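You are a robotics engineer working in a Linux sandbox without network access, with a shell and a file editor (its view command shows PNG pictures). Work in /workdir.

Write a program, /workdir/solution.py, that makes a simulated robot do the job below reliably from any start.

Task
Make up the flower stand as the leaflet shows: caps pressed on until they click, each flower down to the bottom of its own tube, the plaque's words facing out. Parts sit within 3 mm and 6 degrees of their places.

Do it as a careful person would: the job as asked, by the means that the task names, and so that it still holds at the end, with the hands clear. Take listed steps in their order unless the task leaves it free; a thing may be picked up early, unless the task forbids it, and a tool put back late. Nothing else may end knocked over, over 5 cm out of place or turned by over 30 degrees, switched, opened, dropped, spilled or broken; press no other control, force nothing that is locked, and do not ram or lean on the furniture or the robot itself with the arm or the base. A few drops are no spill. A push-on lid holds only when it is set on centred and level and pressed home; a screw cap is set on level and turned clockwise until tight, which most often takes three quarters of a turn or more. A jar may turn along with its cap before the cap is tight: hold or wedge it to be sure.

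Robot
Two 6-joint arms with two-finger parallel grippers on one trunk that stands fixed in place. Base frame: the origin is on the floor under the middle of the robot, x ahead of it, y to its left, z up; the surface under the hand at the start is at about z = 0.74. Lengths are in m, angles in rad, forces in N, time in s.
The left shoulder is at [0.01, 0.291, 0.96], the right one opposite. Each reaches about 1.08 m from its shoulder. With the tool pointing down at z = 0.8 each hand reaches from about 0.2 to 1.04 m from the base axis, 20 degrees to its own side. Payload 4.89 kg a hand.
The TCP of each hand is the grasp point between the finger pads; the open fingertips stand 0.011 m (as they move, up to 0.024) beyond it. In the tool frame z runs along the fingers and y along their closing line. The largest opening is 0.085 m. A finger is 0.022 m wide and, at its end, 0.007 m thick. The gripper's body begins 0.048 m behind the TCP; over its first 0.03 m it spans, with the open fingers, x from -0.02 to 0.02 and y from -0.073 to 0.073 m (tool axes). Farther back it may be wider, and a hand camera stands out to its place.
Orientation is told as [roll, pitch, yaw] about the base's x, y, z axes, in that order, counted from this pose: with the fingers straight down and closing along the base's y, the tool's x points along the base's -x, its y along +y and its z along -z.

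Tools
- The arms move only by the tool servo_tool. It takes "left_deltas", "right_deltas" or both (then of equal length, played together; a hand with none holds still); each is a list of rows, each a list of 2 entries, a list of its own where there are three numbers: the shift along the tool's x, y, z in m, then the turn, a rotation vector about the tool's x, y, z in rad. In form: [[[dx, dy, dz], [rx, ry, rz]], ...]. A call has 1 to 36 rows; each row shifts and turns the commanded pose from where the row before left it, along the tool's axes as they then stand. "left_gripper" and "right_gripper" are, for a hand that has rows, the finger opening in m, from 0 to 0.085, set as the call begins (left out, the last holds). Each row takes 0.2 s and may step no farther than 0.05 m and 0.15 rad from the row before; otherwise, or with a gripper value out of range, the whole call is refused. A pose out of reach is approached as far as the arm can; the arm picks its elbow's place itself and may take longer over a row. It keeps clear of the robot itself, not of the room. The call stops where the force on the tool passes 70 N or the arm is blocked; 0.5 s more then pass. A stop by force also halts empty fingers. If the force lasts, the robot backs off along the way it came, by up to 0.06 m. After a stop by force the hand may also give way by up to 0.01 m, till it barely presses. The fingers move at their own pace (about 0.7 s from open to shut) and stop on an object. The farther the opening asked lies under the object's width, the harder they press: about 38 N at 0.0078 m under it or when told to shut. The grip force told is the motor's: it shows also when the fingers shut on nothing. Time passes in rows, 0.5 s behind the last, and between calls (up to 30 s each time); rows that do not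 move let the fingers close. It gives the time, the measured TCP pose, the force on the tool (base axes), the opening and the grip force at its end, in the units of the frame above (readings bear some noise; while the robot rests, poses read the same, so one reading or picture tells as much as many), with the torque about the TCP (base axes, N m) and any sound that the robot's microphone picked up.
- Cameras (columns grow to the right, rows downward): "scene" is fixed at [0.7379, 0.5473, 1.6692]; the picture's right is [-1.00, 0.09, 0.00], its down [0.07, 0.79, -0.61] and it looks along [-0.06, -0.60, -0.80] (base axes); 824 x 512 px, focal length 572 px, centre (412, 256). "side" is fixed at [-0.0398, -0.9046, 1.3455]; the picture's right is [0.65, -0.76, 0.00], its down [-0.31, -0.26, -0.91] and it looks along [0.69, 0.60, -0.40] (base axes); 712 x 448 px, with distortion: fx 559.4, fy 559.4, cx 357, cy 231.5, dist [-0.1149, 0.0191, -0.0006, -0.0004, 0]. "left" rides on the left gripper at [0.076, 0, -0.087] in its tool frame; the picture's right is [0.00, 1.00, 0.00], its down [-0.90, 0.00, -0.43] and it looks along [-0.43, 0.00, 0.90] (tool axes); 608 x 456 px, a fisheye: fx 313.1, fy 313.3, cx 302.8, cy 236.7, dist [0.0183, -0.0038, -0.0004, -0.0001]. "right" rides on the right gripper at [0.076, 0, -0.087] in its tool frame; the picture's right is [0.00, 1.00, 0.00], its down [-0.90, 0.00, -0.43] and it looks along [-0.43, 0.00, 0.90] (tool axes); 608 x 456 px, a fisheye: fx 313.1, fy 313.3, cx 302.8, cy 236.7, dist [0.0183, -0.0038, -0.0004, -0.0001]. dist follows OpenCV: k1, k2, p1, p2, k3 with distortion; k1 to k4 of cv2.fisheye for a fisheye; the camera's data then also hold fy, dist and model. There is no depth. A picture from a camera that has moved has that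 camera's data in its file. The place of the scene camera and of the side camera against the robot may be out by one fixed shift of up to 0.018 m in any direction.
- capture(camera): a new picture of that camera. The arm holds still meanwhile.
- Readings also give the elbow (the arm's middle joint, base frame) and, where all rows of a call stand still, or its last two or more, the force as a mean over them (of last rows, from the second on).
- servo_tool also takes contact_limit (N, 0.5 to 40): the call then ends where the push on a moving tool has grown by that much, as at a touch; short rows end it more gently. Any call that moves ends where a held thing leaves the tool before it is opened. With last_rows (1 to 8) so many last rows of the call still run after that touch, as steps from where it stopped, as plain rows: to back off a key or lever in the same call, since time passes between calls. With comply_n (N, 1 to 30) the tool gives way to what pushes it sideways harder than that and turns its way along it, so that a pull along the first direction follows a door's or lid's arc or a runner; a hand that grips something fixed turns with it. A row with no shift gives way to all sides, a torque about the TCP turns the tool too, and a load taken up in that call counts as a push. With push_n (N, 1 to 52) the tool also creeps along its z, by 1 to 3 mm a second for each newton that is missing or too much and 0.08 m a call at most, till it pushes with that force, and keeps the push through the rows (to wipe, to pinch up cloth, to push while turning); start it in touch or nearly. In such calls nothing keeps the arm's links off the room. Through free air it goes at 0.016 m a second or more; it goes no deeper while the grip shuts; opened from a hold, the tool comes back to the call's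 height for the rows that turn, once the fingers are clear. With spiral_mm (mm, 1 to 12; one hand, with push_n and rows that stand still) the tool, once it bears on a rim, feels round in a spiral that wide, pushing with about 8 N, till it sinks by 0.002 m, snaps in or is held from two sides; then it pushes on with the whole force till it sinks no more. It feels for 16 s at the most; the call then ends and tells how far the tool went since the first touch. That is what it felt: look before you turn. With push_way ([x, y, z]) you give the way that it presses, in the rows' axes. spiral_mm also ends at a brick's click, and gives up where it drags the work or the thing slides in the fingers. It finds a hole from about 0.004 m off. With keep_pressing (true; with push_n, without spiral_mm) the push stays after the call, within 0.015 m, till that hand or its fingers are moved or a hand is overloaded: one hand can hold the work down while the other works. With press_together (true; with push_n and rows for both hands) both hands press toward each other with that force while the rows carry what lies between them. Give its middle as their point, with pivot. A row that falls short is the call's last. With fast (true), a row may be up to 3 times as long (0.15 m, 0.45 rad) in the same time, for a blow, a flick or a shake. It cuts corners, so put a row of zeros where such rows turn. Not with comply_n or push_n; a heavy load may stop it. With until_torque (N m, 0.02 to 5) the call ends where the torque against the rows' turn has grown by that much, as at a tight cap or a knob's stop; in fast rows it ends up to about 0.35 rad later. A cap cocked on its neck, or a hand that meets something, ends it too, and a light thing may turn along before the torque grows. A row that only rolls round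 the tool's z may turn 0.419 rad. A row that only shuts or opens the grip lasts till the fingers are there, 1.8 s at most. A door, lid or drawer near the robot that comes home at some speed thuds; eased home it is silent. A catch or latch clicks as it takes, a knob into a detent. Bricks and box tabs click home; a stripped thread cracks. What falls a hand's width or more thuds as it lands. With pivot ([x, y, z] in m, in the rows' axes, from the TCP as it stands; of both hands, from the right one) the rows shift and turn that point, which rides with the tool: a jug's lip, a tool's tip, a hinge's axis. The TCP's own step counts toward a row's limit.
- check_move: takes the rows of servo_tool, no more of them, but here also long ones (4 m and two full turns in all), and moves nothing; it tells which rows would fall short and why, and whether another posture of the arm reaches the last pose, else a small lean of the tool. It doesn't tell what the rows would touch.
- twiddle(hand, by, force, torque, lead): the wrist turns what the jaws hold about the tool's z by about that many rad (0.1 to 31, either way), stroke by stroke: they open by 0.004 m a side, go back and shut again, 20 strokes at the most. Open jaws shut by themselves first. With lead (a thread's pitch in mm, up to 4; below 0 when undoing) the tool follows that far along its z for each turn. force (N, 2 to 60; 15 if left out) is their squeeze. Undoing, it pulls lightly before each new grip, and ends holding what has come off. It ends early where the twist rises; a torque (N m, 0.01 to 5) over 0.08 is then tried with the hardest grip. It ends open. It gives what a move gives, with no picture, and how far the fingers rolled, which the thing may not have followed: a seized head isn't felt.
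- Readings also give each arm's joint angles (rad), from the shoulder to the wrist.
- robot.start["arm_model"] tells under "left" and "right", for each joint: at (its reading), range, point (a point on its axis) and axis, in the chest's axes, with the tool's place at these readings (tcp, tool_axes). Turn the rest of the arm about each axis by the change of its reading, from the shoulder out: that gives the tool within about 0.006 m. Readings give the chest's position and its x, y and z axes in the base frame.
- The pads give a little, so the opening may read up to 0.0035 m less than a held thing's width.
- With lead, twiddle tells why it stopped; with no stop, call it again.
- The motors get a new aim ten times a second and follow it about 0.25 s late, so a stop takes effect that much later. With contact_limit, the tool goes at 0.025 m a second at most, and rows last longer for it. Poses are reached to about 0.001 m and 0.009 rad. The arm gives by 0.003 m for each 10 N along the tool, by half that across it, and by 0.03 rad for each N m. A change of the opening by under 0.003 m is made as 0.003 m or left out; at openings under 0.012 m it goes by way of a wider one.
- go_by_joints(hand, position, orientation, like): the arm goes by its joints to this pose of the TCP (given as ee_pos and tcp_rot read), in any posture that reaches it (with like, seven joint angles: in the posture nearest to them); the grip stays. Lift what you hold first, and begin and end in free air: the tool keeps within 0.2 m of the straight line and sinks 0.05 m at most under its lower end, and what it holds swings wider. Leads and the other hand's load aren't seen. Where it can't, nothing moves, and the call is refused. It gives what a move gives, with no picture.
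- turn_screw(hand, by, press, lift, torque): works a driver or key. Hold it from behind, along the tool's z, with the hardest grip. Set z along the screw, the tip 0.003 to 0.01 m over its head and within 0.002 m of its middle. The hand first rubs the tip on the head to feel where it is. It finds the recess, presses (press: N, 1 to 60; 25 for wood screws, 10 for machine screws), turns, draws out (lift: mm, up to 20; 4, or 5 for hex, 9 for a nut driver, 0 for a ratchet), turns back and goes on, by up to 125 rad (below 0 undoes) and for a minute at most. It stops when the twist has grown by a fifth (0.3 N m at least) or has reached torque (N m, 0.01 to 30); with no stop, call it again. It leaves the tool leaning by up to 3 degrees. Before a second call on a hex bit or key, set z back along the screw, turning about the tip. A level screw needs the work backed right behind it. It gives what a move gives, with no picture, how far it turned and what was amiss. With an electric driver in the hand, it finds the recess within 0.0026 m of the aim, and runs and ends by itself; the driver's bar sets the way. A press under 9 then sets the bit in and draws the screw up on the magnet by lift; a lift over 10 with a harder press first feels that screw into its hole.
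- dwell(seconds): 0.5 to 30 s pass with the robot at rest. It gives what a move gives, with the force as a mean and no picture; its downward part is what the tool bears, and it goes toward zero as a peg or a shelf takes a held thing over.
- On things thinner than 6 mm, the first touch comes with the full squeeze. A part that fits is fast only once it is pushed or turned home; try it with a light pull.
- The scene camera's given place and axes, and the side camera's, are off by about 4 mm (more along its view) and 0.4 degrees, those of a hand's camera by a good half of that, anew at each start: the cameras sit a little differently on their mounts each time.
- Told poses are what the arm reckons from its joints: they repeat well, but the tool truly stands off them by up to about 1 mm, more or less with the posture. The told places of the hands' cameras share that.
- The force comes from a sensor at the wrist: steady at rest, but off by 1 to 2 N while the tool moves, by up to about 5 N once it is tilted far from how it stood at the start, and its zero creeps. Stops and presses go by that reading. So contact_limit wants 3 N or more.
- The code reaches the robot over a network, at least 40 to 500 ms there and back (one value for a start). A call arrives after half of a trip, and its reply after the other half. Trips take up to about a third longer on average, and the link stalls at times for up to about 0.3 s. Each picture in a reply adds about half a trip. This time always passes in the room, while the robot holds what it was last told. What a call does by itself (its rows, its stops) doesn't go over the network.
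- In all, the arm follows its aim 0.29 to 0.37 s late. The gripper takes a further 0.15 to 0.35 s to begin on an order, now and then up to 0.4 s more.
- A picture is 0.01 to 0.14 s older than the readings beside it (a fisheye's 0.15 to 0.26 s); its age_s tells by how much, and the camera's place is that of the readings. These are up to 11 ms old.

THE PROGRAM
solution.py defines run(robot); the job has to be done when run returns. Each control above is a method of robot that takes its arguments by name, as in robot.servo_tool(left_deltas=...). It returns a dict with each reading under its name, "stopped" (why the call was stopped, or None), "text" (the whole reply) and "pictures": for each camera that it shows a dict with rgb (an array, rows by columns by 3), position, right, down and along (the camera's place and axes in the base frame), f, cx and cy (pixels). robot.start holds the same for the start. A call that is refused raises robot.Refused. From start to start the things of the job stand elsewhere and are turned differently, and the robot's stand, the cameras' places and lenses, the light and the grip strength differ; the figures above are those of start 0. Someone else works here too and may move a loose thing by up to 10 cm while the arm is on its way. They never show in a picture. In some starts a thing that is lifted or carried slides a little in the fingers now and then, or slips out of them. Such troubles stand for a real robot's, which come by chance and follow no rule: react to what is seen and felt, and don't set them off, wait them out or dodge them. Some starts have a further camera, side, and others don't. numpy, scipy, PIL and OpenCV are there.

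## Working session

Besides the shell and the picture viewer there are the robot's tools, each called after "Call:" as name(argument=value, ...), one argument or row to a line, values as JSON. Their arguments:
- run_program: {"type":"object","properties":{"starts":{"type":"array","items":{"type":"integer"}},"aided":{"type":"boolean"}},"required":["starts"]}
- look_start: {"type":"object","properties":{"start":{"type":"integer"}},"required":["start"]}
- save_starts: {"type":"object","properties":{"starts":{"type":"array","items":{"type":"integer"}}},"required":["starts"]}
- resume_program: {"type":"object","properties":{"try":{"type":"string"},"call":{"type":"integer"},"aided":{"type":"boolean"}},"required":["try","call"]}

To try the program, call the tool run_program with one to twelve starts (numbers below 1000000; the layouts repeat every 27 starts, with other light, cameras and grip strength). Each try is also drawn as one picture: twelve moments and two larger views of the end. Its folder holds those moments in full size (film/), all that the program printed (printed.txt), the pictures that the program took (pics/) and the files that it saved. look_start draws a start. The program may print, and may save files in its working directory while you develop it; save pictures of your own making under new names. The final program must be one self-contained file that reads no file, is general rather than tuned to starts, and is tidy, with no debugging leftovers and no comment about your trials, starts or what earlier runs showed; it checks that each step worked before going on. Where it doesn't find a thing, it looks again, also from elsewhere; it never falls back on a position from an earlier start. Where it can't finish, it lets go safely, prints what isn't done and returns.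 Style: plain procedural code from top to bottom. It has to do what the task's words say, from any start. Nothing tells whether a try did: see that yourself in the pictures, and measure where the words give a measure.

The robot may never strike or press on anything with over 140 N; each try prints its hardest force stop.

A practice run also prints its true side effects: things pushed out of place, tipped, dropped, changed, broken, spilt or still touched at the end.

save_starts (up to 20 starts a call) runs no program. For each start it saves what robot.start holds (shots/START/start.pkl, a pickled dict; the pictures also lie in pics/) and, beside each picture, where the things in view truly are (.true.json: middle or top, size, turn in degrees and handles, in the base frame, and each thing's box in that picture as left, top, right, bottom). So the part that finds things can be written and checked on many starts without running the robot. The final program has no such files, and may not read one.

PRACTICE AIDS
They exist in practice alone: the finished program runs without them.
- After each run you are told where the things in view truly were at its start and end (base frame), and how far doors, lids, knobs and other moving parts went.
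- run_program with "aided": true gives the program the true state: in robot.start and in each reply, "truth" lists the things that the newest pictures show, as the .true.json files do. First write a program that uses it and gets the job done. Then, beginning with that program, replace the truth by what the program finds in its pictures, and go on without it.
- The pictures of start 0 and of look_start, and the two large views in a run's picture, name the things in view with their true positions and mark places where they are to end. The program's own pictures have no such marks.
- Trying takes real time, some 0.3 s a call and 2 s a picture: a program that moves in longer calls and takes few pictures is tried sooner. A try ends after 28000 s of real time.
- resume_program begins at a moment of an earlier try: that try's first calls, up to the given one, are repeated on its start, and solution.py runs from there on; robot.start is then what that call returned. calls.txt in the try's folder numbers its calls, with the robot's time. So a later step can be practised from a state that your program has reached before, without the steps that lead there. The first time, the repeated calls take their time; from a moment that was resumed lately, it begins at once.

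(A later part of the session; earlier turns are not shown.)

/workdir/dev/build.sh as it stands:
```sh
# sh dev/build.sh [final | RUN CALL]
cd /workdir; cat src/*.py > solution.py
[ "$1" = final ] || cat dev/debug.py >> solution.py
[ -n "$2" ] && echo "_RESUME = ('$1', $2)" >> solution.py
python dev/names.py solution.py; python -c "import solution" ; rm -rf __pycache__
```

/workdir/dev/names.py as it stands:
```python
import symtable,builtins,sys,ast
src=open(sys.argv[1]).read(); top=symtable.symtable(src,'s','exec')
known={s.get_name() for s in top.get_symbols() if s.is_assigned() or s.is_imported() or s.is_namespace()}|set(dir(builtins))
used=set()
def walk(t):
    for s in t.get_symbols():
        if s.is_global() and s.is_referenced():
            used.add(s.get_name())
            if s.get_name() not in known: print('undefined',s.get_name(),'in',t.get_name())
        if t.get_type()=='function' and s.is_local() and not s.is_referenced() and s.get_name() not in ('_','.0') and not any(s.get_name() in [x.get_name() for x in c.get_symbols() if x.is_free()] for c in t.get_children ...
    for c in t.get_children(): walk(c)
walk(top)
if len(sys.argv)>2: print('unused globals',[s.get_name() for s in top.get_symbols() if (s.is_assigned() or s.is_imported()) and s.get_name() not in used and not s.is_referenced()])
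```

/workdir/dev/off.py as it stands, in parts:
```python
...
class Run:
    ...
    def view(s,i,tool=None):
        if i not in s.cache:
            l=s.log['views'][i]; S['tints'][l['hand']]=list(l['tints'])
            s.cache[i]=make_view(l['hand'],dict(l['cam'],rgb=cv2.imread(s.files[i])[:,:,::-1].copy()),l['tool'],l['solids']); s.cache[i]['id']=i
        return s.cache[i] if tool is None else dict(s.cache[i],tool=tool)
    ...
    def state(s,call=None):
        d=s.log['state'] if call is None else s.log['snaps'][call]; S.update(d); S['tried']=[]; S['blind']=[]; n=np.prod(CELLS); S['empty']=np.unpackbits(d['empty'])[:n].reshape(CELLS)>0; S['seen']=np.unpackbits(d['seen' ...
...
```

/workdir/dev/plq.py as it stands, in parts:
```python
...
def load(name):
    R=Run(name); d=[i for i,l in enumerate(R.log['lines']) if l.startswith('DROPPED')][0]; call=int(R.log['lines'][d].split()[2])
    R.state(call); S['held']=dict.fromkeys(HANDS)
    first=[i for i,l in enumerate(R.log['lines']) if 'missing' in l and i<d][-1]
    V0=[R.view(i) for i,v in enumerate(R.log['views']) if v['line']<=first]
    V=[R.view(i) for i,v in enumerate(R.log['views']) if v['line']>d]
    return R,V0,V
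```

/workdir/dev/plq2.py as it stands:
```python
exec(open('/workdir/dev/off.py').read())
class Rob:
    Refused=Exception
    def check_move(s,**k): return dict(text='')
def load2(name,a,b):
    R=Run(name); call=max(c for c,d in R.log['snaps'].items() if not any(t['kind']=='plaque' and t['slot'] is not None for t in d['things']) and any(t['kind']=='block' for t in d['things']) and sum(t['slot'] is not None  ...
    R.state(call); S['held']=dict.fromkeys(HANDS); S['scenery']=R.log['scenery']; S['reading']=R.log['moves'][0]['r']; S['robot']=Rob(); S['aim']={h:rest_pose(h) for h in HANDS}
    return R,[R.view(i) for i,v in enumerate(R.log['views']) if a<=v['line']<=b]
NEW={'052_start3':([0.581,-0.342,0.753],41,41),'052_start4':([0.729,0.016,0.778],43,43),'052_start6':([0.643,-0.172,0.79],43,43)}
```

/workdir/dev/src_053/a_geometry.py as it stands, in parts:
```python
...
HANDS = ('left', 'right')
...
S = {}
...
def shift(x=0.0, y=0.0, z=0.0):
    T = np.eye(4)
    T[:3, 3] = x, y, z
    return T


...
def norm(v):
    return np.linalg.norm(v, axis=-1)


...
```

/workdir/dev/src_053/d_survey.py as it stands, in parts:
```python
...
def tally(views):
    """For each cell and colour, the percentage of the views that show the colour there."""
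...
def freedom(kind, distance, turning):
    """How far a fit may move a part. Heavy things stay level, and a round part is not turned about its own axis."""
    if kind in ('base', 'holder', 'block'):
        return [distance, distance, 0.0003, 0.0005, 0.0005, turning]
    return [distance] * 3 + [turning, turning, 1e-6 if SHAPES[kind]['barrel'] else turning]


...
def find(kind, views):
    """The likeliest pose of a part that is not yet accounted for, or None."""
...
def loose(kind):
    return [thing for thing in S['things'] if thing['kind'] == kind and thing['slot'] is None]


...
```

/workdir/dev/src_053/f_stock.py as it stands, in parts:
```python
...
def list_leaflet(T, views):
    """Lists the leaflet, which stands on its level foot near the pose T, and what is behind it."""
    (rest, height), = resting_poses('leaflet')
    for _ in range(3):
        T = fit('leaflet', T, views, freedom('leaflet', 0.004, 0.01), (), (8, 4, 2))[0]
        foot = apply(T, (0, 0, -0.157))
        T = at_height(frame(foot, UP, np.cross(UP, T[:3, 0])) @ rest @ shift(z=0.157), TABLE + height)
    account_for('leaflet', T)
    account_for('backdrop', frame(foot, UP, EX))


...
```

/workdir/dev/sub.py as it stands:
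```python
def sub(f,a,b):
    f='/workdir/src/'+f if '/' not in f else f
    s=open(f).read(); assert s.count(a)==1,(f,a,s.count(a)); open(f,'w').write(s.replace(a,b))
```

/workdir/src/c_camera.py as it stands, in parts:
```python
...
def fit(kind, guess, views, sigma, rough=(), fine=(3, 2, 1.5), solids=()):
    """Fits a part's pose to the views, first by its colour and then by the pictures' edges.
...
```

View /workdir/pics/a.png

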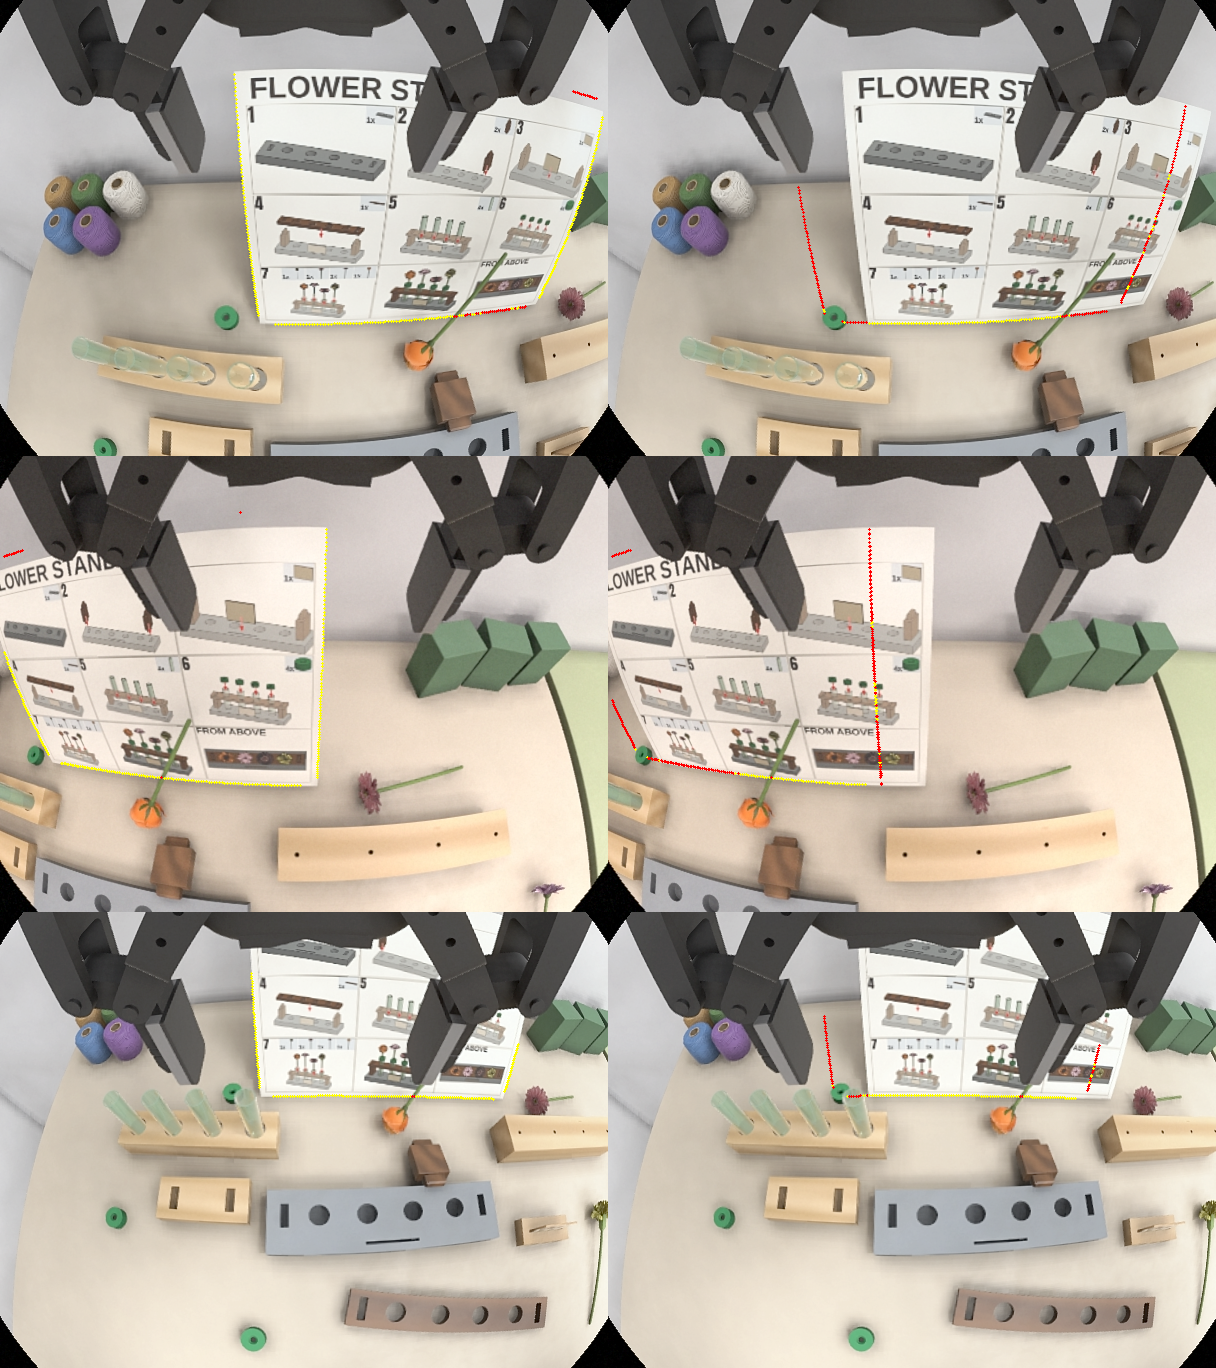

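```bash
cd /workdir; cat > /tmp/e.py <<'E'
exec(open('/workdir/dev/sub.py').read())
sub('f_stock.py',"""    for _ in range(3):
        T = fit('leaflet', T, views, freedom('leaflet', 0.004, 0.01), (), (8, 4, 2))[0]
""","""    for shifts in ([0], [0], np.arange(-6, 7) * 0.015, [0]):
        T = max((fit('leaflet', T @ shift(x), views, freedom('leaflet', 0.004, 0.01), (), (8, 4, 2)) for x in shifts), key=lambda item: item[1])[0]
""")
E
python /tmp/e.py; cat > /tmp/p15.py <<'E'
exec(open('/workdir/dev/plq2.py').read())
import builtins
pr=builtins.print
def print(*a): pass
for run in sorted(sum([glob.glob('/workdir/runs/'+a+'_*') for a in sys.argv[1:]],[])):
  R=Run(run.split('/')[-1]); call=min(R.log['snaps']); R.state(call); old=loose('leaflet')[0]['T']; S['scenery']={}
  second=[i for i,l in enumerate(R.log['lines']) if 'missing' in l][1]
  V=[R.view(i) for i,v in enumerate(R.log['views']) if v['line']<=second]; out=[]
  for n in (12,18):
    S['things']=[]; tally(V[:n]); S['dbg']=[]; T=find('leaflet',V[:n]); t=time.time()
    if T is None: out.append('NONE'); continue
    list_leaflet(T,V[:n]); new=loose('leaflet')[0]['T']; out+=[S['dbg'][0][2],round(float(S['dbg'][0][3]),2),round(norm((T-old)[:3,3])*1000),round(norm((new-old)[:3,3])*1000),round(time.time()-t,1),'|']
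  pr(run[-12:],round(fit('leaflet',old,V,[1e-6]*6,(),(2,))[1],2),*out)
E
(python /tmp/p15.py 053 046 > /tmp/o1 2>&1 & python /tmp/p15.py 049 043 > /tmp/o2 2>&1; wait); cat /tmp/o1 /tmp/o2
```

```text
/046_start32 0.91 0.38 0.89 1 1 1.5 | 0.41 0.9 1 1 2.0 |
/046_start33 0.9 0.47 0.86 1 0 1.9 | 0.47 0.86 1 0 2.3 |
/046_start44 0.93 0.48 0.92 0 0 1.8 | 0.47 0.92 0 0 2.3 |
/046_start52 0.95 0.44 0.95 14 0 1.7 | 0.48 0.92 8 0 2.2 |
/046_start65 0.94 0.44 0.96 1 0 1.4 | 0.44 0.96 1 0 1.9 |
/046_start68 0.95 0.45 0.9 1 0 1.4 | 0.46 0.94 1 0 2.0 |
/046_start92 0.84 0.33 0.91 4 1 1.3 | 0.32 0.91 4 1 1.7 |
/046_start95 0.93 0.46 0.97 2 0 1.4 | 0.48 0.97 2 0 2.0 |
053_start217 0.93 0.47 0.87 1 0 2.0 | 0.47 0.87 1 0 2.6 |
053_start218 0.87 0.47 0.82 1 0 1.9 | 0.49 0.81 1 0 2.4 |
053_start219 0.89 0.45 0.85 1 0 1.9 | 0.45 0.85 1 0 2.4 |
053_start221 0.94 0.38 0.91 0 0 1.5 | 0.42 0.91 1 0 2.0 |
053_start223 0.9 0.45 0.83 0 0 2.1 | 0.48 0.83 0 0 2.6 |
053_start225 0.94 0.38 0.94 0 0 1.9 | 0.39 0.92 1 0 2.5 |
053_start226 0.95 0.45 0.92 1 0 1.6 | 0.49 0.93 1 0 2.5 |
053_start227 0.95 0.43 0.95 1 0 1.5 | 0.43 0.96 1 0 2.1 |
053_start229 0.94 0.45 0.86 1 0 1.6 | 0.48 0.83 1 0 2.3 |
053_start231 0.89 0.44 0.88 0 0 1.9 | 0.44 0.88 0 0 2.8 |
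053_start232 0.91 0.46 0.59 14 0 2.0 | 0.47 0.93 0 0 2.4 |
053_start234 0.96 0.46 0.9 0 0 1.9 | 0.47 0.9 0 0 2.2 |
/043_start30 0.9 0.46 0.88 1 0 1.7 | 0.46 0.85 1 0 2.5 |
/043_start31 0.88 0.42 0.84 4 0 1.5 | 0.46 0.83 4 0 2.4 |
Traceback (most recent call last):
  File "/tmp/p15.py", line 6, in <module>
    R=Run(run.split('/')[-1]); call=min(R.log['snaps']); R.state(call); old=loose('leaflet')[0]['T']; S['scenery']={}
                                    ~~~^^^^^^^^^^^^^^^^
ValueError: min() iterable argument is empty
```

```bash
cd /workdir; sed -i "s/  R=Run(run.split('\/')\[-1\]); call=min/  R=Run(run.split('\/')[-1])\n  if not R.log['snaps']: continue\n  call=min/" /tmp/p15.py; (python /tmp/p15.py 049 > /tmp/o1 2>&1 & python /tmp/p15.py 043 042 > /tmp/o2 2>&1; wait); cat /tmp/o1 /tmp/o2
```

```text
049_start119 0.96 0.42 0.94 1 0 1.7 | 0.42 0.94 1 0 2.0 |
049_start146 0.93 0.42 0.9 1 1 1.4 | 0.43 0.9 1 1 2.0 |
049_start149 0.95 0.47 0.94 1 0 1.8 | 0.48 0.94 1 0 2.4 |
049_start176 0.96 0.47 0.97 1 0 1.5 | 0.48 0.97 1 0 2.1 |
/049_start54 0.86 0.42 0.85 1 0 1.5 | 0.43 0.85 1 0 2.3 |
/049_start59 0.91 0.36 0.89 1 1 1.4 | 0.41 0.89 1 1 2.3 |
/049_start70 0.88 0.45 0.63 13 0 2.1 | 0.46 0.63 13 0 2.5 |
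/049_start71 0.93 0.47 0.89 0 0 1.8 | 0.46 0.92 0 0 2.7 |
/049_start74 0.91 0.4 0.84 5 0 1.8 | 0.41 0.88 7 0 2.3 |
/049_start78 0.95 0.42 0.88 0 0 2.0 | 0.43 0.88 0 0 2.4 |
/049_start79 0.93 0.45 0.93 8 0 1.7 | 0.47 0.92 8 0 2.3 |
/049_start80 0.89 0.4 0.82 1 0 2.0 | 0.41 0.46 56 0 3.0 |
/042_start43 0.85 0.43 0.56 12 0 2.0 | 0.46 0.89 1 0 2.7 |
/042_start46 0.94 0.48 0.94 1 0 2.0 | 0.49 0.94 1 0 2.5 |
/042_start47 0.31 0.4 0.83 122 108 2.0 | 0.41 0.86 121 108 2.3 |
/042_start48 0.93 0.48 0.89 1 0 2.1 | 0.48 0.89 1 0 2.8 |
/042_start49 0.89 0.46 0.98 6 0 1.8 | 0.49 0.98 6 0 2.4 |
/042_start50 0.94 0.42 0.97 2 0 1.5 | 0.48 0.96 2 0 2.1 |
/042_start62 0.94 0.46 0.91 2 0 1.6 | 0.46 0.91 2 0 2.3 |
/042_start66 0.33 0.39 0.84 168 168 1.8 | 0.42 0.65 162 168 2.5 |
/043_start30 0.9 0.46 0.88 1 0 1.9 | 0.46 0.85 1 0 2.4 |
/043_start31 0.88 0.42 0.84 4 0 1.5 | 0.46 0.83 4 0 2.2 |
/043_start33 0.89 0.47 0.84 1 0 1.7 | 0.47 0.84 1 0 2.4 |
/043_start34 0.92 0.45 0.85 0 0 1.9 | 0.49 0.83 1 0 2.3 |
/043_start36 0.92 0.42 0.86 1 0 1.7 | 0.46 0.88 1 0 2.2 |
Traceback (most recent call last):
  File "/tmp/p15.py", line 8, in <module>
    call=min(R.log['snaps']); R.state(call); old=loose('leaflet')[0]['T']; S['scenery']={}
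                                                 ~~~~~~~~~~~~~~~~^^^
IndexError: list index out of range
```

```bash
cd /workdir; cat > /tmp/p16.py <<'E'
exec(open('/workdir/dev/plq2.py').read())
seen={}
for run in sorted(glob.glob('/workdir/runs/0[345]*_*')):
    if os.path.exists(run+'/log.pkl') if (os:=__import__('os')) else 0:
        try: L=pickle.load(open(run+'/log.pkl','rb'))
        except Exception: continue
        if isinstance(L,dict) and L.get('state') and len(L['views'])>12 and L['lines'] and 'base' in L['lines'][0] and 'tints' in L['views'][0]: seen[run.split('_')[-1]]=run
for run in sorted(seen.values())[int(sys.argv[1])::2]:
    R=Run(run.split('/')[-1]); S['mount']={h:np.eye(4) for h in HANDS}; S['things']=[]
    V=[R.view(i) for i in range(12)]
    tally(V); S['dbg']=[]; T=find('leaflet',V)
    if T is None: print(run[-12:],'NONE',[d[2:4] for d in S['dbg']]); continue
    list_leaflet(T,V); new=loose('leaflet')[0]['T']; s=fit('leaflet',new,V,[1e-6]*6,(),(2.5,))[1]
    print(run[-12:],S['dbg'][0][2],round(float(S['dbg'][0][3]),2),round(norm((T-new)[:3,3])*1000),round(s,2),'<<<' if s<0.7 else '')
E
(python /tmp/p16.py 0 > /tmp/o1 2>&1 & python /tmp/p16.py 1 > /tmp/o2 2>&1; wait); cat /tmp/o1 /tmp/o2 | wc -l; cat /tmp/o1 /tmp/o2 | awk '$2<0.39 || $4>8 || $5<0.78 || /NONE|Error/'
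```

```text
58
/043_start30 0.45 0.83 6 0.54 <<<
/043_start34 0.47 0.74 8 0.77 
/043_start40 0.45 0.71 4 0.7 <<<
/043_start53 0.46 0.52 13 0.91 
/043_start93 0.37 0.79 1 0.89 
/046_start52 0.45 0.95 15 0.64 <<<
/047_start41 0.45 0.84 10 0.55 <<<
048_start122 0.44 0.63 5 0.73 
/048_start68 0.45 0.75 6 0.7 
/049_start70 0.45 0.63 18 0.65 <<<
/049_start79 0.45 0.88 12 0.66 <<<
/052_start12 0.38 0.7 1 0.8 
s/052_start8 0.46 0.88 11 0.77 
053_start219 0.45 0.76 1 0.7 
053_start223 0.45 0.52 13 0.88 
053_start232 0.46 0.48 15 0.8 
/043_start36 0.44 0.77 7 0.71 
/046_start32 0.38 0.68 5 0.64 <<<
/047_start11 0.41 0.69 1 0.69 <<<
/047_start38 0.35 0.7 1 0.88 
/048_start92 0.32 0.94 2 0.97 
049_start176 0.48 0.7 2 0.76 
/049_start59 0.35 0.75 3 0.89 
/049_start71 0.46 0.71 7 0.67 <<<
/049_start80 0.4 0.52 17 0.66 <<<
/052_start10 0.46 0.56 12 0.86 
053_start221 0.37 0.7 3 0.94 
053_start225 0.37 0.84 1 0.93 
053_start227 0.42 0.81 6 0.68 <<<
053_start231 0.43 0.73 14 0.84 
```

```bash
cd /workdir; sh dev/build.sh
```

```text
(no output)
```

Call:
run_program(
  starts=[243,247,249,251,255,257,260,263,265,267,268,269],
)

```text
start 243: the program ran to its end; ended at 1368 s after 814 calls; force stops 0; side effects: none; picture: runs/054_start243/film.png
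truly, at the start (base frame, m): slate stand base middle [0.731, -0.155, 0.752], turned -90.0 degrees; stand post middle [0.855, -0.09, 0.78], turned -75.0 degrees; stand post middle [0.663, 0.185, 0.78], turned -109.0 degrees; top rail middle [0.537, -0.114, 0.746], turned -86.0 degrees; water tube middle [0.843, 0.27, 0.805], turned -90.0 degrees; short rose middle [0.853, -0.656, 0.752], turned -93.0 degrees; water tube middle [0.843, 0.21, 0.805], turned -90.0 degrees; short daisy middle [0.651, -0.535, 0.764], turned -14.0 degrees; water tube middle [0.843, 0.15, 0.805], turned -90.0 degrees; short gerbera middle [0.913, -0.165, 0.756], turned -172.0 degrees; water tube middle [0.843, 0.09, 0.805], turned -90.0 degrees; short carnation middle [0.643, -0.268, 0.754], turned 172.0 degrees; gift plaque middle [0.704, -0.414, 0.772], turned -117.0 degrees; tube cap middle [0.612, 0.115, 0.747], turned 71.0 degrees; tube cap middle [0.628, -0.109, 0.747], turned 3.0 degrees; tube cap middle [0.842, 0.014, 0.747], turned 0.0 degrees
truly, at the end (base frame, m): slate stand base middle [0.731, -0.155, 0.752], turned -89.0 degrees; stand post middle [0.741, -0.291, 0.79], turned -89.0 degrees; stand post middle [0.738, -0.017, 0.79], turned -89.0 degrees; top rail middle [0.74, -0.154, 0.822], turned -89.0 degrees; water tube middle [0.74, -0.186, 0.805], turned -103.0 degrees; short rose middle [0.739, -0.062, 0.845], turned 79.0 degrees; water tube middle [0.74, -0.247, 0.805], turned -149.0 degrees; short daisy middle [0.738, -0.125, 0.851], turned 105.0 degrees; water tube middle [0.738, -0.061, 0.805], turned -74.0 degrees; short gerbera middle [0.738, -0.187, 0.833], turned -168.0 degrees; water tube middle [0.739, -0.123, 0.805], turned -101.0 degrees; short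 carnation middle [0.742, -0.248, 0.862], turned 166.0 degrees; gift plaque middle [0.702, -0.155, 0.774], turned -89.0 degrees; tube cap middle [0.738, -0.061, 0.861], turned 24.0 degrees; tube cap middle [0.739, -0.123, 0.861], turned -8.0 degrees; tube cap middle [0.74, -0.247, 0.861], turned -90.0 degrees
placed 16 cpu 159 MB 328 |

start 247: the program ran to its end; ended at 1429 s after 815 calls; force stops 0; side effects: none; picture: runs/054_start247/film.png
truly, at the start (base frame, m): slate stand base middle [0.759, 0.017, 0.752], turned -89.0 degrees; stand post middle [0.908, 0.167, 0.78], turned 176.0 degrees; stand post middle [0.545, 0.169, 0.78], turned -86.0 degrees; top rail middle [0.651, -0.088, 0.746], turned 98.0 degrees; water tube middle [0.903, 0.445, 0.805], turned -90.0 degrees; short rose middle [0.883, -0.099, 0.752], turned 43.0 degrees; water tube middle [0.902, 0.385, 0.805], turned -90.0 degrees; short daisy middle [0.91, -0.461, 0.754], turned 144.0 degrees; water tube middle [0.902, 0.325, 0.805], turned -90.0 degrees; short gerbera middle [0.743, -0.448, 0.755], turned 148.0 degrees; water tube middle [0.902, 0.265, 0.805], turned -90.0 degrees; short carnation middle [1.02, -0.338, 0.754], turned -162.0 degrees; gift plaque middle [0.747, -0.258, 0.772], turned -76.0 degrees; tube cap middle [0.6, 0.115, 0.747], turned 16.0 degrees; tube cap middle [0.644, 0.174, 0.747], turned -90.0 degrees; tube cap middle [0.975, 0.3, 0.747], turned 23.0 degrees
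truly, at the end (base frame, m): slate stand base middle [0.759, 0.017, 0.752], turned -89.0 degrees; stand post middle [0.769, -0.121, 0.79], turned 91.0 degrees; stand post middle [0.766, 0.153, 0.79], turned -89.0 degrees; top rail middle [0.768, 0.016, 0.822], turned 90.0 degrees; water tube middle [0.767, 0.109, 0.805], turned -154.0 degrees; short rose middle [0.767, 0.11, 0.845], turned 109.0 degrees; water tube middle [0.767, 0.047, 0.805], turned -152.0 degrees; short daisy middle [0.766, 0.046, 0.851], turned 100.0 degrees; water tube middle [0.769, -0.014, 0.805], turned -171.0 degrees; short gerbera middle [0.769, -0.015, 0.832], turned 47.0 degrees; water tube middle [0.768, -0.077, 0.805], turned -120.0 degrees; short carnation middle [0.769, -0.079, 0.862], turned -175.0 degrees; gift plaque middle [0.73, 0.016, 0.774], turned -89.0 degrees; tube cap middle [0.767, 0.047, 0.861], turned -8.0 degrees; tube cap middle [0.769, -0.014, 0.861], turned -106.0 degrees; tube cap middle [0.768, -0.077, 0.861], turned 26.0 degrees
placed 16 cpu 165 MB 373 |

start 249: the program ran to its end; ended at 1188 s after 759 calls; force stops 0; side effects: none; picture: runs/054_start249/film.png
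truly, at the start (base frame, m): slate stand base middle [0.666, -0.146, 0.752], turned -91.0 degrees; stand post middle [0.816, -0.026, 0.78], turned 127.0 degrees; stand post middle [0.758, 0.393, 0.78], turned 67.0 degrees; top rail middle [0.553, -0.115, 0.746], turned -89.0 degrees; water tube middle [0.769, 0.297, 0.805], turned -86.0 degrees; short rose middle [0.413, -0.32, 0.752], turned 131.0 degrees; water tube middle [0.772, 0.237, 0.805], turned -86.0 degrees; short daisy middle [0.797, -0.639, 0.754], turned -84.0 degrees; water tube middle [0.776, 0.177, 0.805], turned -86.0 degrees; short gerbera middle [0.635, -0.576, 0.755], turned 84.0 degrees; water tube middle [0.78, 0.117, 0.805], turned -86.0 degrees; short carnation middle [0.883, -0.537, 0.755], turned 14.0 degrees; gift plaque middle [0.691, -0.388, 0.772], turned -71.0 degrees; tube cap middle [0.572, 0.205, 0.747], turned -111.0 degrees; tube cap middle [0.755, -0.136, 0.747], turned 172.0 degrees; tube cap middle [0.632, 0.257, 0.747], turned -16.0 degrees
truly, at the end (base frame, m): slate stand base middle [0.666, -0.146, 0.752], turned -91.0 degrees; stand post middle [0.676, -0.009, 0.79], turned 89.0 degrees; stand post middle [0.673, -0.283, 0.79], turned 89.0 degrees; top rail middle [0.675, -0.146, 0.822], turned -91.0 degrees; water tube middle [0.674, -0.115, 0.805], turned -117.0 degrees; short rose middle [0.677, -0.052, 0.845], turned 92.0 degrees; water tube middle [0.676, -0.053, 0.805], turned -88.0 degrees; short daisy middle [0.673, -0.116, 0.851], turned 104.0 degrees; water tube middle [0.674, -0.24, 0.805], turned -176.0 degrees; short gerbera middle [0.675, -0.177, 0.832], turned 131.0 degrees; water tube middle [0.675, -0.177, 0.805], turned -87.0 degrees; short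 carnation middle [0.674, -0.242, 0.862], turned 130.0 degrees; gift plaque middle [0.637, -0.145, 0.774], turned -91.0 degrees; tube cap middle [0.674, -0.115, 0.861], turned -138.0 degrees; tube cap middle [0.675, -0.177, 0.861], turned 0.0 degrees; tube cap middle [0.676, -0.053, 0.861], turned -16.0 degrees
placed 16 cpu 137 MB 328 |

start 251: the program ran to its end; ended at 1824 s after 1058 calls; force stops 0; side effects: none; picture: runs/054_start251/film.png
truly, at the start (base frame, m): slate stand base middle [0.696, -0.02, 0.752], turned -91.0 degrees; stand post middle [0.713, 0.45, 0.78], turned 82.0 degrees; stand post middle [0.838, -0.055, 0.78], turned -126.0 degrees; top rail middle [0.608, -0.03, 0.746], turned -90.0 degrees; water tube middle [0.839, 0.408, 0.805], turned -87.0 degrees; short rose middle [0.754, -0.391, 0.752], turned -179.0 degrees; water tube middle [0.843, 0.348, 0.805], turned -87.0 degrees; short daisy middle [0.632, -0.461, 0.754], turned -77.0 degrees; water tube middle [0.846, 0.288, 0.805], turned -87.0 degrees; short gerbera middle [0.931, -0.338, 0.755], turned 6.0 degrees; water tube middle [0.85, 0.228, 0.805], turned -87.0 degrees; short carnation middle [0.598, -0.23, 0.755], turned 97.0 degrees; gift plaque middle [0.684, -0.301, 0.772], turned -81.0 degrees; tube cap middle [0.83, 0.148, 0.747], turned 111.0 degrees; tube cap middle [0.601, 0.167, 0.747], turned 88.0 degrees; tube cap middle [0.509, -0.075, 0.747], turned 60.0 degrees
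truly, at the end (base frame, m): slate stand base middle [0.696, -0.02, 0.752], turned -91.0 degrees; stand post middle [0.702, -0.158, 0.79], turned 89.0 degrees; stand post middle [0.707, 0.116, 0.79], turned -91.0 degrees; top rail middle [0.705, -0.02, 0.822], turned -91.0 degrees; water tube middle [0.705, 0.01, 0.805], turned -148.0 degrees; short rose middle [0.707, 0.074, 0.845], turned 112.0 degrees; water tube middle [0.704, -0.051, 0.805], turned -87.0 degrees; short daisy middle [0.704, 0.008, 0.851], turned 100.0 degrees; water tube middle [0.703, -0.113, 0.805], turned -117.0 degrees; short gerbera middle [0.702, -0.051, 0.832], turned -132.0 degrees; water tube middle [0.706, 0.073, 0.805], turned -82.0 degrees; short carnation middle [0.701, -0.114, 0.862], turned 108.0 degrees; gift plaque middle [0.667, -0.019, 0.774], turned -91.0 degrees; tube cap middle [0.703, -0.113, 0.861], turned 89.0 degrees; tube cap middle [0.704, -0.051, 0.861], turned 77.0 degrees; tube cap middle [0.706, 0.073, 0.861], turned 65.0 degrees
placed 16 cpu 274 MB 370 | TROUBLE stopped in row 21 (left hand): the held thing left the tool | TROUBLE stopped in row 10 (left hand): the held thing left the tool | TROUBLE the gerbera is not where it was seen

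start 255: the program ran to its end; ended at 1168 s after 768 calls; force stops 0; side effects: none; picture: runs/054_start255/film.png
truly, at the start (base frame, m): slate stand base middle [0.703, -0.086, 0.752], turned -85.0 degrees; stand post middle [0.826, 0.021, 0.78], turned 112.0 degrees; stand post middle [0.542, 0.33, 0.78], turned 23.0 degrees; top rail middle [0.604, -0.092, 0.746], turned -89.0 degrees; water tube middle [0.855, 0.297, 0.805], turned -93.0 degrees; short rose middle [0.524, -0.44, 0.752], turned -68.0 degrees; water tube middle [0.852, 0.237, 0.805], turned -93.0 degrees; short daisy middle [0.899, -0.598, 0.754], turned 98.0 degrees; water tube middle [0.848, 0.178, 0.805], turned -93.0 degrees; short gerbera middle [0.816, -0.122, 0.755], turned 69.0 degrees; water tube middle [0.845, 0.118, 0.805], turned -93.0 degrees; short carnation middle [0.708, -0.555, 0.754], turned 146.0 degrees; gift plaque middle [0.683, -0.349, 0.772], turned -77.0 degrees; tube cap middle [0.506, -0.136, 0.747], turned 4.0 degrees; tube cap middle [0.478, 0.104, 0.747], turned -139.0 degrees; tube cap middle [0.679, 0.115, 0.747], turned -178.0 degrees
truly, at the end (base frame, m): slate stand base middle [0.704, -0.086, 0.752], turned -85.0 degrees; stand post middle [0.723, -0.222, 0.79], turned 95.0 degrees; stand post middle [0.7, 0.051, 0.79], turned 95.0 degrees; top rail middle [0.712, -0.086, 0.822], turned -85.0 degrees; water tube middle [0.704, 0.008, 0.805], turned -147.0 degrees; short rose middle [0.705, 0.009, 0.845], turned 124.0 degrees; water tube middle [0.719, -0.178, 0.805], turned -132.0 degrees; short daisy middle [0.709, -0.056, 0.851], turned 136.0 degrees; water tube middle [0.714, -0.116, 0.806], turned -73.0 degrees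; short gerbera middle [0.713, -0.117, 0.832], turned -38.0 degrees; water tube middle [0.709, -0.055, 0.805], turned -69.0 degrees; short carnation middle [0.719, -0.18, 0.862], turned 171.0 degrees; gift plaque middle [0.674, -0.088, 0.774], turned -85.0 degrees; tube cap middle [0.709, -0.055, 0.861], turned 14.0 degrees; tube cap middle [0.714, -0.116, 0.861], turned -130.0 degrees; tube cap middle [0.719, -0.178, 0.861], turned -67.0 degrees
placed 16 cpu 159 MB 369 | TROUBLE the cap is not where it was seen

start 257: the program ran to its end; ended at 3513 s after 1870 calls; force stops 0; side effects: none; picture: runs/054_start257/film.png
truly, at the start (base frame, m): slate stand base middle [0.7, -0.097, 0.752], turned -93.0 degrees; stand post middle [0.857, 0.392, 0.78], turned -86.0 degrees; stand post middle [0.829, -0.067, 0.78], turned -151.0 degrees; top rail middle [0.576, -0.012, 0.746], turned -92.0 degrees; water tube middle [0.826, 0.324, 0.805], turned -84.0 degrees; short rose middle [0.72, -0.453, 0.752], turned 36.0 degrees; water tube middle [0.832, 0.264, 0.805], turned -84.0 degrees; short daisy middle [0.688, -0.63, 0.754], turned 61.0 degrees; water tube middle [0.838, 0.205, 0.805], turned -84.0 degrees; short gerbera middle [0.574, -0.432, 0.755], turned -62.0 degrees; water tube middle [0.844, 0.145, 0.805], turned -84.0 degrees; short carnation middle [1.081, -0.227, 0.834], turned -53.0 degrees; gift plaque middle [0.564, -0.247, 0.772], turned -95.0 degrees; tube cap middle [0.916, 0.244, 0.747], turned -16.0 degrees; tube cap middle [0.62, 0.234, 0.747], turned 36.0 degrees; tube cap middle [0.466, 0.166, 0.747], turned -71.0 degrees
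truly, at the end (base frame, m): slate stand base middle [0.7, -0.097, 0.752], turned -93.0 degrees; stand post middle [0.701, -0.235, 0.79], turned -93.0 degrees; stand post middle [0.716, 0.039, 0.79], turned -93.0 degrees; top rail middle [0.709, -0.098, 0.822], turned -93.0 degrees; water tube middle [0.704, -0.19, 0.805], turned 180.0 degrees; short rose middle [0.715, -0.005, 0.845], turned 89.0 degrees; water tube middle [0.707, -0.129, 0.805], turned -117.0 degrees; short daisy middle [0.709, -0.069, 0.851], turned 102.0 degrees; water tube middle [0.71, -0.067, 0.805], turned -86.0 degrees; short gerbera middle [0.706, -0.129, 0.832], turned -14.0 degrees; water tube middle [0.714, -0.006, 0.805], turned -70.0 degrees; short carnation middle [1.082, -0.364, 0.755], turned 46.0 degrees; gift plaque middle [0.671, -0.096, 0.774], turned -93.0 degrees; tube cap middle [0.704, -0.19, 0.861], turned -94.0 degrees; tube cap middle [0.71, -0.067, 0.861], turned 3.0 degrees; tube cap middle [0.714, -0.006, 0.861], turned -75.0 degrees
placed 15 cpu 450 MB 430 | TROUBLE stopped in row 13 (left hand): the held thing left the tool | TROUBLE no way to take hold of the tube | TROUBLE no way to take hold of the tube | TROUBLE stopped in row 1 (left hand): the held thing left the tool | TROUBLE stopped in row 18 (right hand): the held thing left the tool | TROUBLE no loose carnation was found | TROUBLE no loose carnation was found | TROUBLE no loose carnation was found | TROUBLE no way to take hold of the carnation | TROUBLE no loose carnation was found | TROUBLE no loose carnation was found | TROUBLE the carnation is not where it was seen | Not done: carnation

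start 260: the program ran to its end; ended at 1445 s after 797 calls; force stops 0; side effects: none; picture: runs/054_start260/film.png
truly, at the start (base frame, m): slate stand base middle [0.67, -0.145, 0.752], turned -94.0 degrees; stand post middle [0.545, 0.393, 0.78], turned -61.0 degrees; stand post middle [0.774, 0.04, 0.78], turned 79.0 degrees; top rail middle [0.573, -0.113, 0.746], turned -89.0 degrees; water tube middle [0.805, 0.312, 0.805], turned -94.0 degrees; short rose middle [0.667, -0.576, 0.752], turned 31.0 degrees; water tube middle [0.8, 0.252, 0.805], turned -94.0 degrees; short daisy middle [0.821, -0.645, 0.754], turned 134.0 degrees; water tube middle [0.796, 0.193, 0.805], turned -94.0 degrees; short gerbera middle [0.835, -0.42, 0.818], turned -113.0 degrees; water tube middle [0.791, 0.133, 0.805], turned -94.0 degrees; short carnation middle [0.871, -0.393, 0.755], turned -8.0 degrees; gift plaque middle [0.551, -0.433, 0.772], turned -124.0 degrees; tube cap middle [0.799, -0.153, 0.747], turned -128.0 degrees; tube cap middle [0.768, -0.071, 0.747], turned -68.0 degrees; tube cap middle [0.704, 0.306, 0.747], turned -152.0 degrees
truly, at the end (base frame, m): slate stand base middle [0.67, -0.145, 0.752], turned -94.0 degrees; stand post middle [0.689, -0.009, 0.79], turned -95.0 degrees; stand post middle [0.667, -0.283, 0.79], turned 85.0 degrees; top rail middle [0.678, -0.146, 0.822], turned -95.0 degrees; water tube middle [0.67, -0.239, 0.805], turned -95.0 degrees; short rose middle [0.685, -0.054, 0.845], turned 74.0 degrees; water tube middle [0.675, -0.177, 0.805], turned -159.0 degrees; short daisy middle [0.679, -0.115, 0.851], turned 97.0 degrees; water tube middle [0.68, -0.114, 0.805], turned -80.0 degrees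; short gerbera middle [0.676, -0.178, 0.832], turned 166.0 degrees; water tube middle [0.685, -0.054, 0.805], turned -82.0 degrees; short carnation middle [0.67, -0.241, 0.862], turned 171.0 degrees; gift plaque middle [0.64, -0.143, 0.774], turned -94.0 degrees; tube cap middle [0.675, -0.177, 0.861], turned 175.0 degrees; tube cap middle [0.67, -0.239, 0.861], turned 170.0 degrees; tube cap middle [0.685, -0.054, 0.861], turned -164.0 degrees
placed 16 cpu 164 MB 367 | TROUBLE the carnation has left the fingers

start 263: the program ran to its end; ended at 1376 s after 760 calls; force stops 0; side effects: none; picture: runs/054_start263/film.png
truly, at the start (base frame, m): slate stand base middle [0.722, -0.023, 0.752], turned -93.0 degrees; stand post middle [0.529, 0.199, 0.78], turned -19.0 degrees; stand post middle [0.718, 0.404, 0.78], turned 78.0 degrees; top rail middle [0.586, -0.072, 0.746], turned -94.0 degrees; water tube middle [0.844, 0.382, 0.805], turned -94.0 degrees; short rose middle [0.849, -0.051, 0.775], turned -79.0 degrees; water tube middle [0.839, 0.323, 0.805], turned -94.0 degrees; short daisy middle [0.79, -0.551, 0.754], turned -124.0 degrees; water tube middle [0.834, 0.263, 0.805], turned -94.0 degrees; short gerbera middle [0.568, -0.275, 0.755], turned -97.0 degrees; water tube middle [0.83, 0.203, 0.805], turned -94.0 degrees; short carnation middle [0.817, -0.158, 0.754], turned 129.0 degrees; gift plaque middle [0.726, -0.321, 0.772], turned -63.0 degrees; tube cap middle [0.671, 0.299, 0.747], turned -36.0 degrees; tube cap middle [0.646, 0.431, 0.747], turned 18.0 degrees; tube cap middle [0.974, 0.261, 0.747], turned -100.0 degrees
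truly, at the end (base frame, m): slate stand base middle [0.722, -0.023, 0.752], turned -93.0 degrees; stand post middle [0.722, -0.16, 0.79], turned -93.0 degrees; stand post middle [0.738, 0.113, 0.79], turned 87.0 degrees; top rail middle [0.73, -0.024, 0.822], turned -93.0 degrees; water tube middle [0.735, 0.07, 0.805], turned -142.0 degrees; short rose middle [0.734, 0.07, 0.845], turned -70.0 degrees; water tube middle [0.732, 0.007, 0.805], turned -142.0 degrees; short daisy middle [0.731, 0.006, 0.851], turned 98.0 degrees; water tube middle [0.728, -0.055, 0.805], turned -143.0 degrees; short gerbera middle [0.727, -0.055, 0.832], turned -11.0 degrees; water tube middle [0.724, -0.116, 0.805], turned -123.0 degrees; short carnation middle [0.725, -0.116, 0.862], turned 180.0 degrees; gift plaque middle [0.692, -0.021, 0.774], turned -93.0 degrees; tube cap middle [0.735, 0.07, 0.861], turned -54.0 degrees; tube cap middle [0.728, -0.055, 0.861], turned -94.0 degrees; tube cap middle [0.724, -0.116, 0.861], turned -77.0 degrees
placed 16 cpu 145 MB 363 | TROUBLE the rail is not where it was seen

start 265: the program ran to its end; ended at 1424 s after 813 calls; force stops 0; side effects: none; picture: runs/054_start265/film.png
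truly, at the start (base frame, m): slate stand base middle [0.733, 0.051, 0.752], turned -91.0 degrees; stand post middle [0.573, 0.419, 0.78], turned -71.0 degrees; stand post middle [0.789, 0.492, 0.78], turned -127.0 degrees; top rail middle [0.595, -0.014, 0.746], turned -92.0 degrees; water tube middle [0.844, 0.401, 0.805], turned -91.0 degrees; short rose middle [0.971, -0.308, 0.753], turned -98.0 degrees; water tube middle [0.843, 0.341, 0.805], turned -91.0 degrees; short daisy middle [0.86, -0.521, 0.754], turned 118.0 degrees; water tube middle [0.842, 0.281, 0.805], turned -91.0 degrees; short gerbera middle [0.926, -0.394, 0.755], turned 58.0 degrees; water tube middle [0.84, 0.221, 0.805], turned -91.0 degrees; short carnation middle [0.619, -0.218, 0.754], turned 153.0 degrees; gift plaque middle [0.706, -0.258, 0.772], turned -56.0 degrees; tube cap middle [0.823, 0.13, 0.747], turned 61.0 degrees; tube cap middle [0.966, 0.283, 0.747], turned 170.0 degrees; tube cap middle [0.462, 0.045, 0.747], turned -27.0 degrees
truly, at the end (base frame, m): slate stand base middle [0.733, 0.051, 0.752], turned -91.0 degrees; stand post middle [0.745, 0.188, 0.79], turned -91.0 degrees; stand post middle [0.739, -0.086, 0.79], turned -91.0 degrees; top rail middle [0.742, 0.051, 0.822], turned -91.0 degrees; water tube middle [0.743, 0.082, 0.805], turned -125.0 degrees; short rose middle [0.743, 0.144, 0.845], turned -105.0 degrees; water tube middle [0.744, 0.144, 0.805], turned -164.0 degrees; short daisy middle [0.741, 0.08, 0.851], turned 104.0 degrees; water tube middle [0.74, -0.042, 0.805], turned -107.0 degrees; short gerbera middle [0.74, 0.019, 0.832], turned -34.0 degrees; water tube middle [0.741, 0.019, 0.805], turned -63.0 degrees; short carnation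 middle [0.742, -0.043, 0.862], turned 165.0 degrees; gift plaque middle [0.704, 0.051, 0.774], turned -91.0 degrees; tube cap middle [0.74, -0.042, 0.861], turned -175.0 degrees; tube cap middle [0.741, 0.019, 0.861], turned -161.0 degrees; tube cap middle [0.744, 0.144, 0.861], turned -17.0 degrees
placed 16 cpu 181 MB 368 | TROUBLE stopped in row 10 (right hand): the held thing left the tool

start 267: the program ran to its end; ended at 1280 s after 762 calls; force stops 0; side effects: none; picture: runs/054_start267/film.png
truly, at the start (base frame, m): slate stand base middle [0.713, 0.036, 0.752], turned -88.0 degrees; stand post middle [0.67, 0.475, 0.78], turned 133.0 degrees; stand post middle [0.615, 0.356, 0.78], turned 95.0 degrees; top rail middle [0.55, -0.097, 0.746], turned -109.0 degrees; water tube middle [0.858, 0.414, 0.805], turned -91.0 degrees; short rose middle [0.917, -0.328, 0.752], turned 38.0 degrees; water tube middle [0.857, 0.354, 0.805], turned -91.0 degrees; short daisy middle [0.672, -0.399, 0.754], turned -77.0 degrees; water tube middle [0.856, 0.294, 0.805], turned -91.0 degrees; short gerbera middle [0.713, -0.517, 0.755], turned -6.0 degrees; water tube middle [0.855, 0.234, 0.805], turned -91.0 degrees; short carnation middle [1.044, -0.172, 0.756], turned -131.0 degrees; gift plaque middle [0.684, -0.239, 0.772], turned -103.0 degrees; tube cap middle [0.67, 0.258, 0.747], turned -180.0 degrees; tube cap middle [0.789, 0.439, 0.747], turned -171.0 degrees; tube cap middle [0.603, 0.27, 0.747], turned -58.0 degrees
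truly, at the end (base frame, m): slate stand base middle [0.713, 0.036, 0.752], turned -88.0 degrees; stand post middle [0.726, -0.1, 0.79], turned 92.0 degrees; stand post middle [0.717, 0.173, 0.79], turned 92.0 degrees; top rail middle [0.722, 0.037, 0.822], turned -88.0 degrees; water tube middle [0.718, 0.129, 0.805], turned -152.0 degrees; short rose middle [0.719, 0.129, 0.845], turned 96.0 degrees; water tube middle [0.72, 0.068, 0.805], turned -149.0 degrees; short daisy middle [0.719, 0.066, 0.851], turned 107.0 degrees; water tube middle [0.724, -0.056, 0.805], turned -119.0 degrees; short gerbera middle [0.721, 0.005, 0.832], turned -13.0 degrees; water tube middle [0.722, 0.005, 0.805], turned -76.0 degrees; short carnation middle [0.726, -0.055, 0.862], turned -79.0 degrees; gift plaque middle [0.684, 0.036, 0.774], turned -88.0 degrees; tube cap middle [0.722, 0.005, 0.861], turned -165.0 degrees; tube cap middle [0.72, 0.068, 0.861], turned 152.0 degrees; tube cap middle [0.718, 0.129, 0.861], turned -60.0 degrees
placed 16 cpu 165 MB 356 | TROUBLE stopped in row 5 (right hand): the held thing left the tool

start 268: the program ran to its end; ended at 1410 s after 810 calls; force stops 0; side effects: none; picture: runs/054_start268/film.png
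truly, at the start (base frame, m): slate stand base middle [0.712, 0.041, 0.752], turned -91.0 degrees; stand post middle [0.834, 0.071, 0.78], turned -41.0 degrees; stand post middle [0.831, 0.502, 0.78], turned -34.0 degrees; top rail middle [0.561, -0.005, 0.746], turned 88.0 degrees; water tube middle [0.855, 0.406, 0.805], turned -97.0 degrees; short rose middle [0.918, -0.281, 0.752], turned 135.0 degrees; water tube middle [0.848, 0.346, 0.805], turned -97.0 degrees; short daisy middle [0.568, -0.304, 0.754], turned -111.0 degrees; water tube middle [0.841, 0.287, 0.805], turned -97.0 degrees; short gerbera middle [0.756, -0.262, 0.755], turned 54.0 degrees; water tube middle [0.833, 0.227, 0.805], turned -97.0 degrees; short carnation middle [0.799, -0.083, 0.775], turned 55.0 degrees; gift plaque middle [0.693, -0.269, 0.772], turned -90.0 degrees; tube cap middle [0.666, 0.242, 0.747], turned -93.0 degrees; tube cap middle [0.595, 0.283, 0.747], turned 57.0 degrees; tube cap middle [0.723, 0.516, 0.747], turned -106.0 degrees
truly, at the end (base frame, m): slate stand base middle [0.712, 0.041, 0.752], turned -91.0 degrees; stand post middle [0.716, -0.096, 0.79], turned -92.0 degrees; stand post middle [0.724, 0.178, 0.79], turned -92.0 degrees; top rail middle [0.72, 0.041, 0.822], turned 88.0 degrees; water tube middle [0.723, 0.135, 0.805], turned -142.0 degrees; short rose middle [0.724, 0.136, 0.845], turned 118.0 degrees; water tube middle [0.72, 0.072, 0.805], turned -143.0 degrees; short daisy middle [0.718, 0.072, 0.851], turned 80.0 degrees; water tube middle [0.719, 0.01, 0.805], turned -140.0 degrees; short gerbera middle [0.718, 0.011, 0.832], turned 55.0 degrees; water tube middle [0.716, -0.051, 0.806], turned -129.0 degrees; short carnation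 middle [0.717, -0.054, 0.862], turned 166.0 degrees; gift plaque middle [0.682, 0.043, 0.774], turned -91.0 degrees; tube cap middle [0.716, -0.052, 0.861], turned -103.0 degrees; tube cap middle [0.723, 0.135, 0.861], turned 119.0 degrees; tube cap middle [0.719, 0.01, 0.861], turned -148.0 degrees
placed 16 cpu 163 MB 370 | TROUBLE the gerbera is not where it was seen

start 269: the program ran to its end; ended at 1232 s after 762 calls; force stops 0; side effects: none; picture: runs/054_start269/film.png
truly, at the start (base frame, m): slate stand base middle [0.616, 0.051, 0.752], turned -90.0 degrees; stand post middle [0.694, -0.014, 0.757], turned 1.0 degrees; stand post middle [0.346, 0.072, 0.78], turned 161.0 degrees; top rail middle [0.476, -0.043, 0.746], turned 79.0 degrees; water tube middle [0.742, 0.408, 0.805], turned -92.0 degrees; short rose middle [0.799, -0.01, 0.807], turned -68.0 degrees; water tube middle [0.74, 0.348, 0.805], turned -92.0 degrees; short daisy middle [0.532, -0.498, 0.754], turned 85.0 degrees; water tube middle [0.738, 0.288, 0.805], turned -92.0 degrees; short gerbera middle [0.81, -0.322, 0.755], turned 69.0 degrees; water tube middle [0.736, 0.228, 0.805], turned -92.0 degrees; short carnation middle [0.496, -0.339, 0.754], turned 83.0 degrees; gift plaque middle [0.575, -0.206, 0.772], turned -94.0 degrees; tube cap middle [0.609, 0.44, 0.747], turned 30.0 degrees; tube cap middle [0.462, 0.227, 0.747], turned -163.0 degrees; tube cap middle [0.816, 0.275, 0.747], turned 148.0 degrees
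truly, at the end (base frame, m): slate stand base middle [0.616, 0.051, 0.752], turned -90.0 degrees; stand post middle [0.625, -0.086, 0.79], turned -90.0 degrees; stand post middle [0.624, 0.188, 0.79], turned -90.0 degrees; top rail middle [0.624, 0.05, 0.822], turned 90.0 degrees; water tube middle [0.623, 0.144, 0.805], turned -153.0 degrees; short rose middle [0.622, 0.144, 0.845], turned -123.0 degrees; water tube middle [0.623, 0.082, 0.805], turned -152.0 degrees; short daisy middle [0.622, 0.08, 0.851], turned 105.0 degrees; water tube middle [0.624, -0.042, 0.805], turned -120.0 degrees; short gerbera middle [0.623, 0.018, 0.832], turned -8.0 degrees; water tube middle [0.624, 0.019, 0.805], turned -79.0 degrees; short carnation middle [0.624, -0.044, 0.862], turned 166.0 degrees; gift plaque middle [0.586, 0.05, 0.774], turned -90.0 degrees; tube cap middle [0.623, 0.144, 0.861], turned 14.0 degrees; tube cap middle [0.623, 0.082, 0.861], turned -144.0 degrees; tube cap middle [0.624, -0.042, 0.861], turned 152.0 degrees
placed 16 cpu 147 MB 329 |
```

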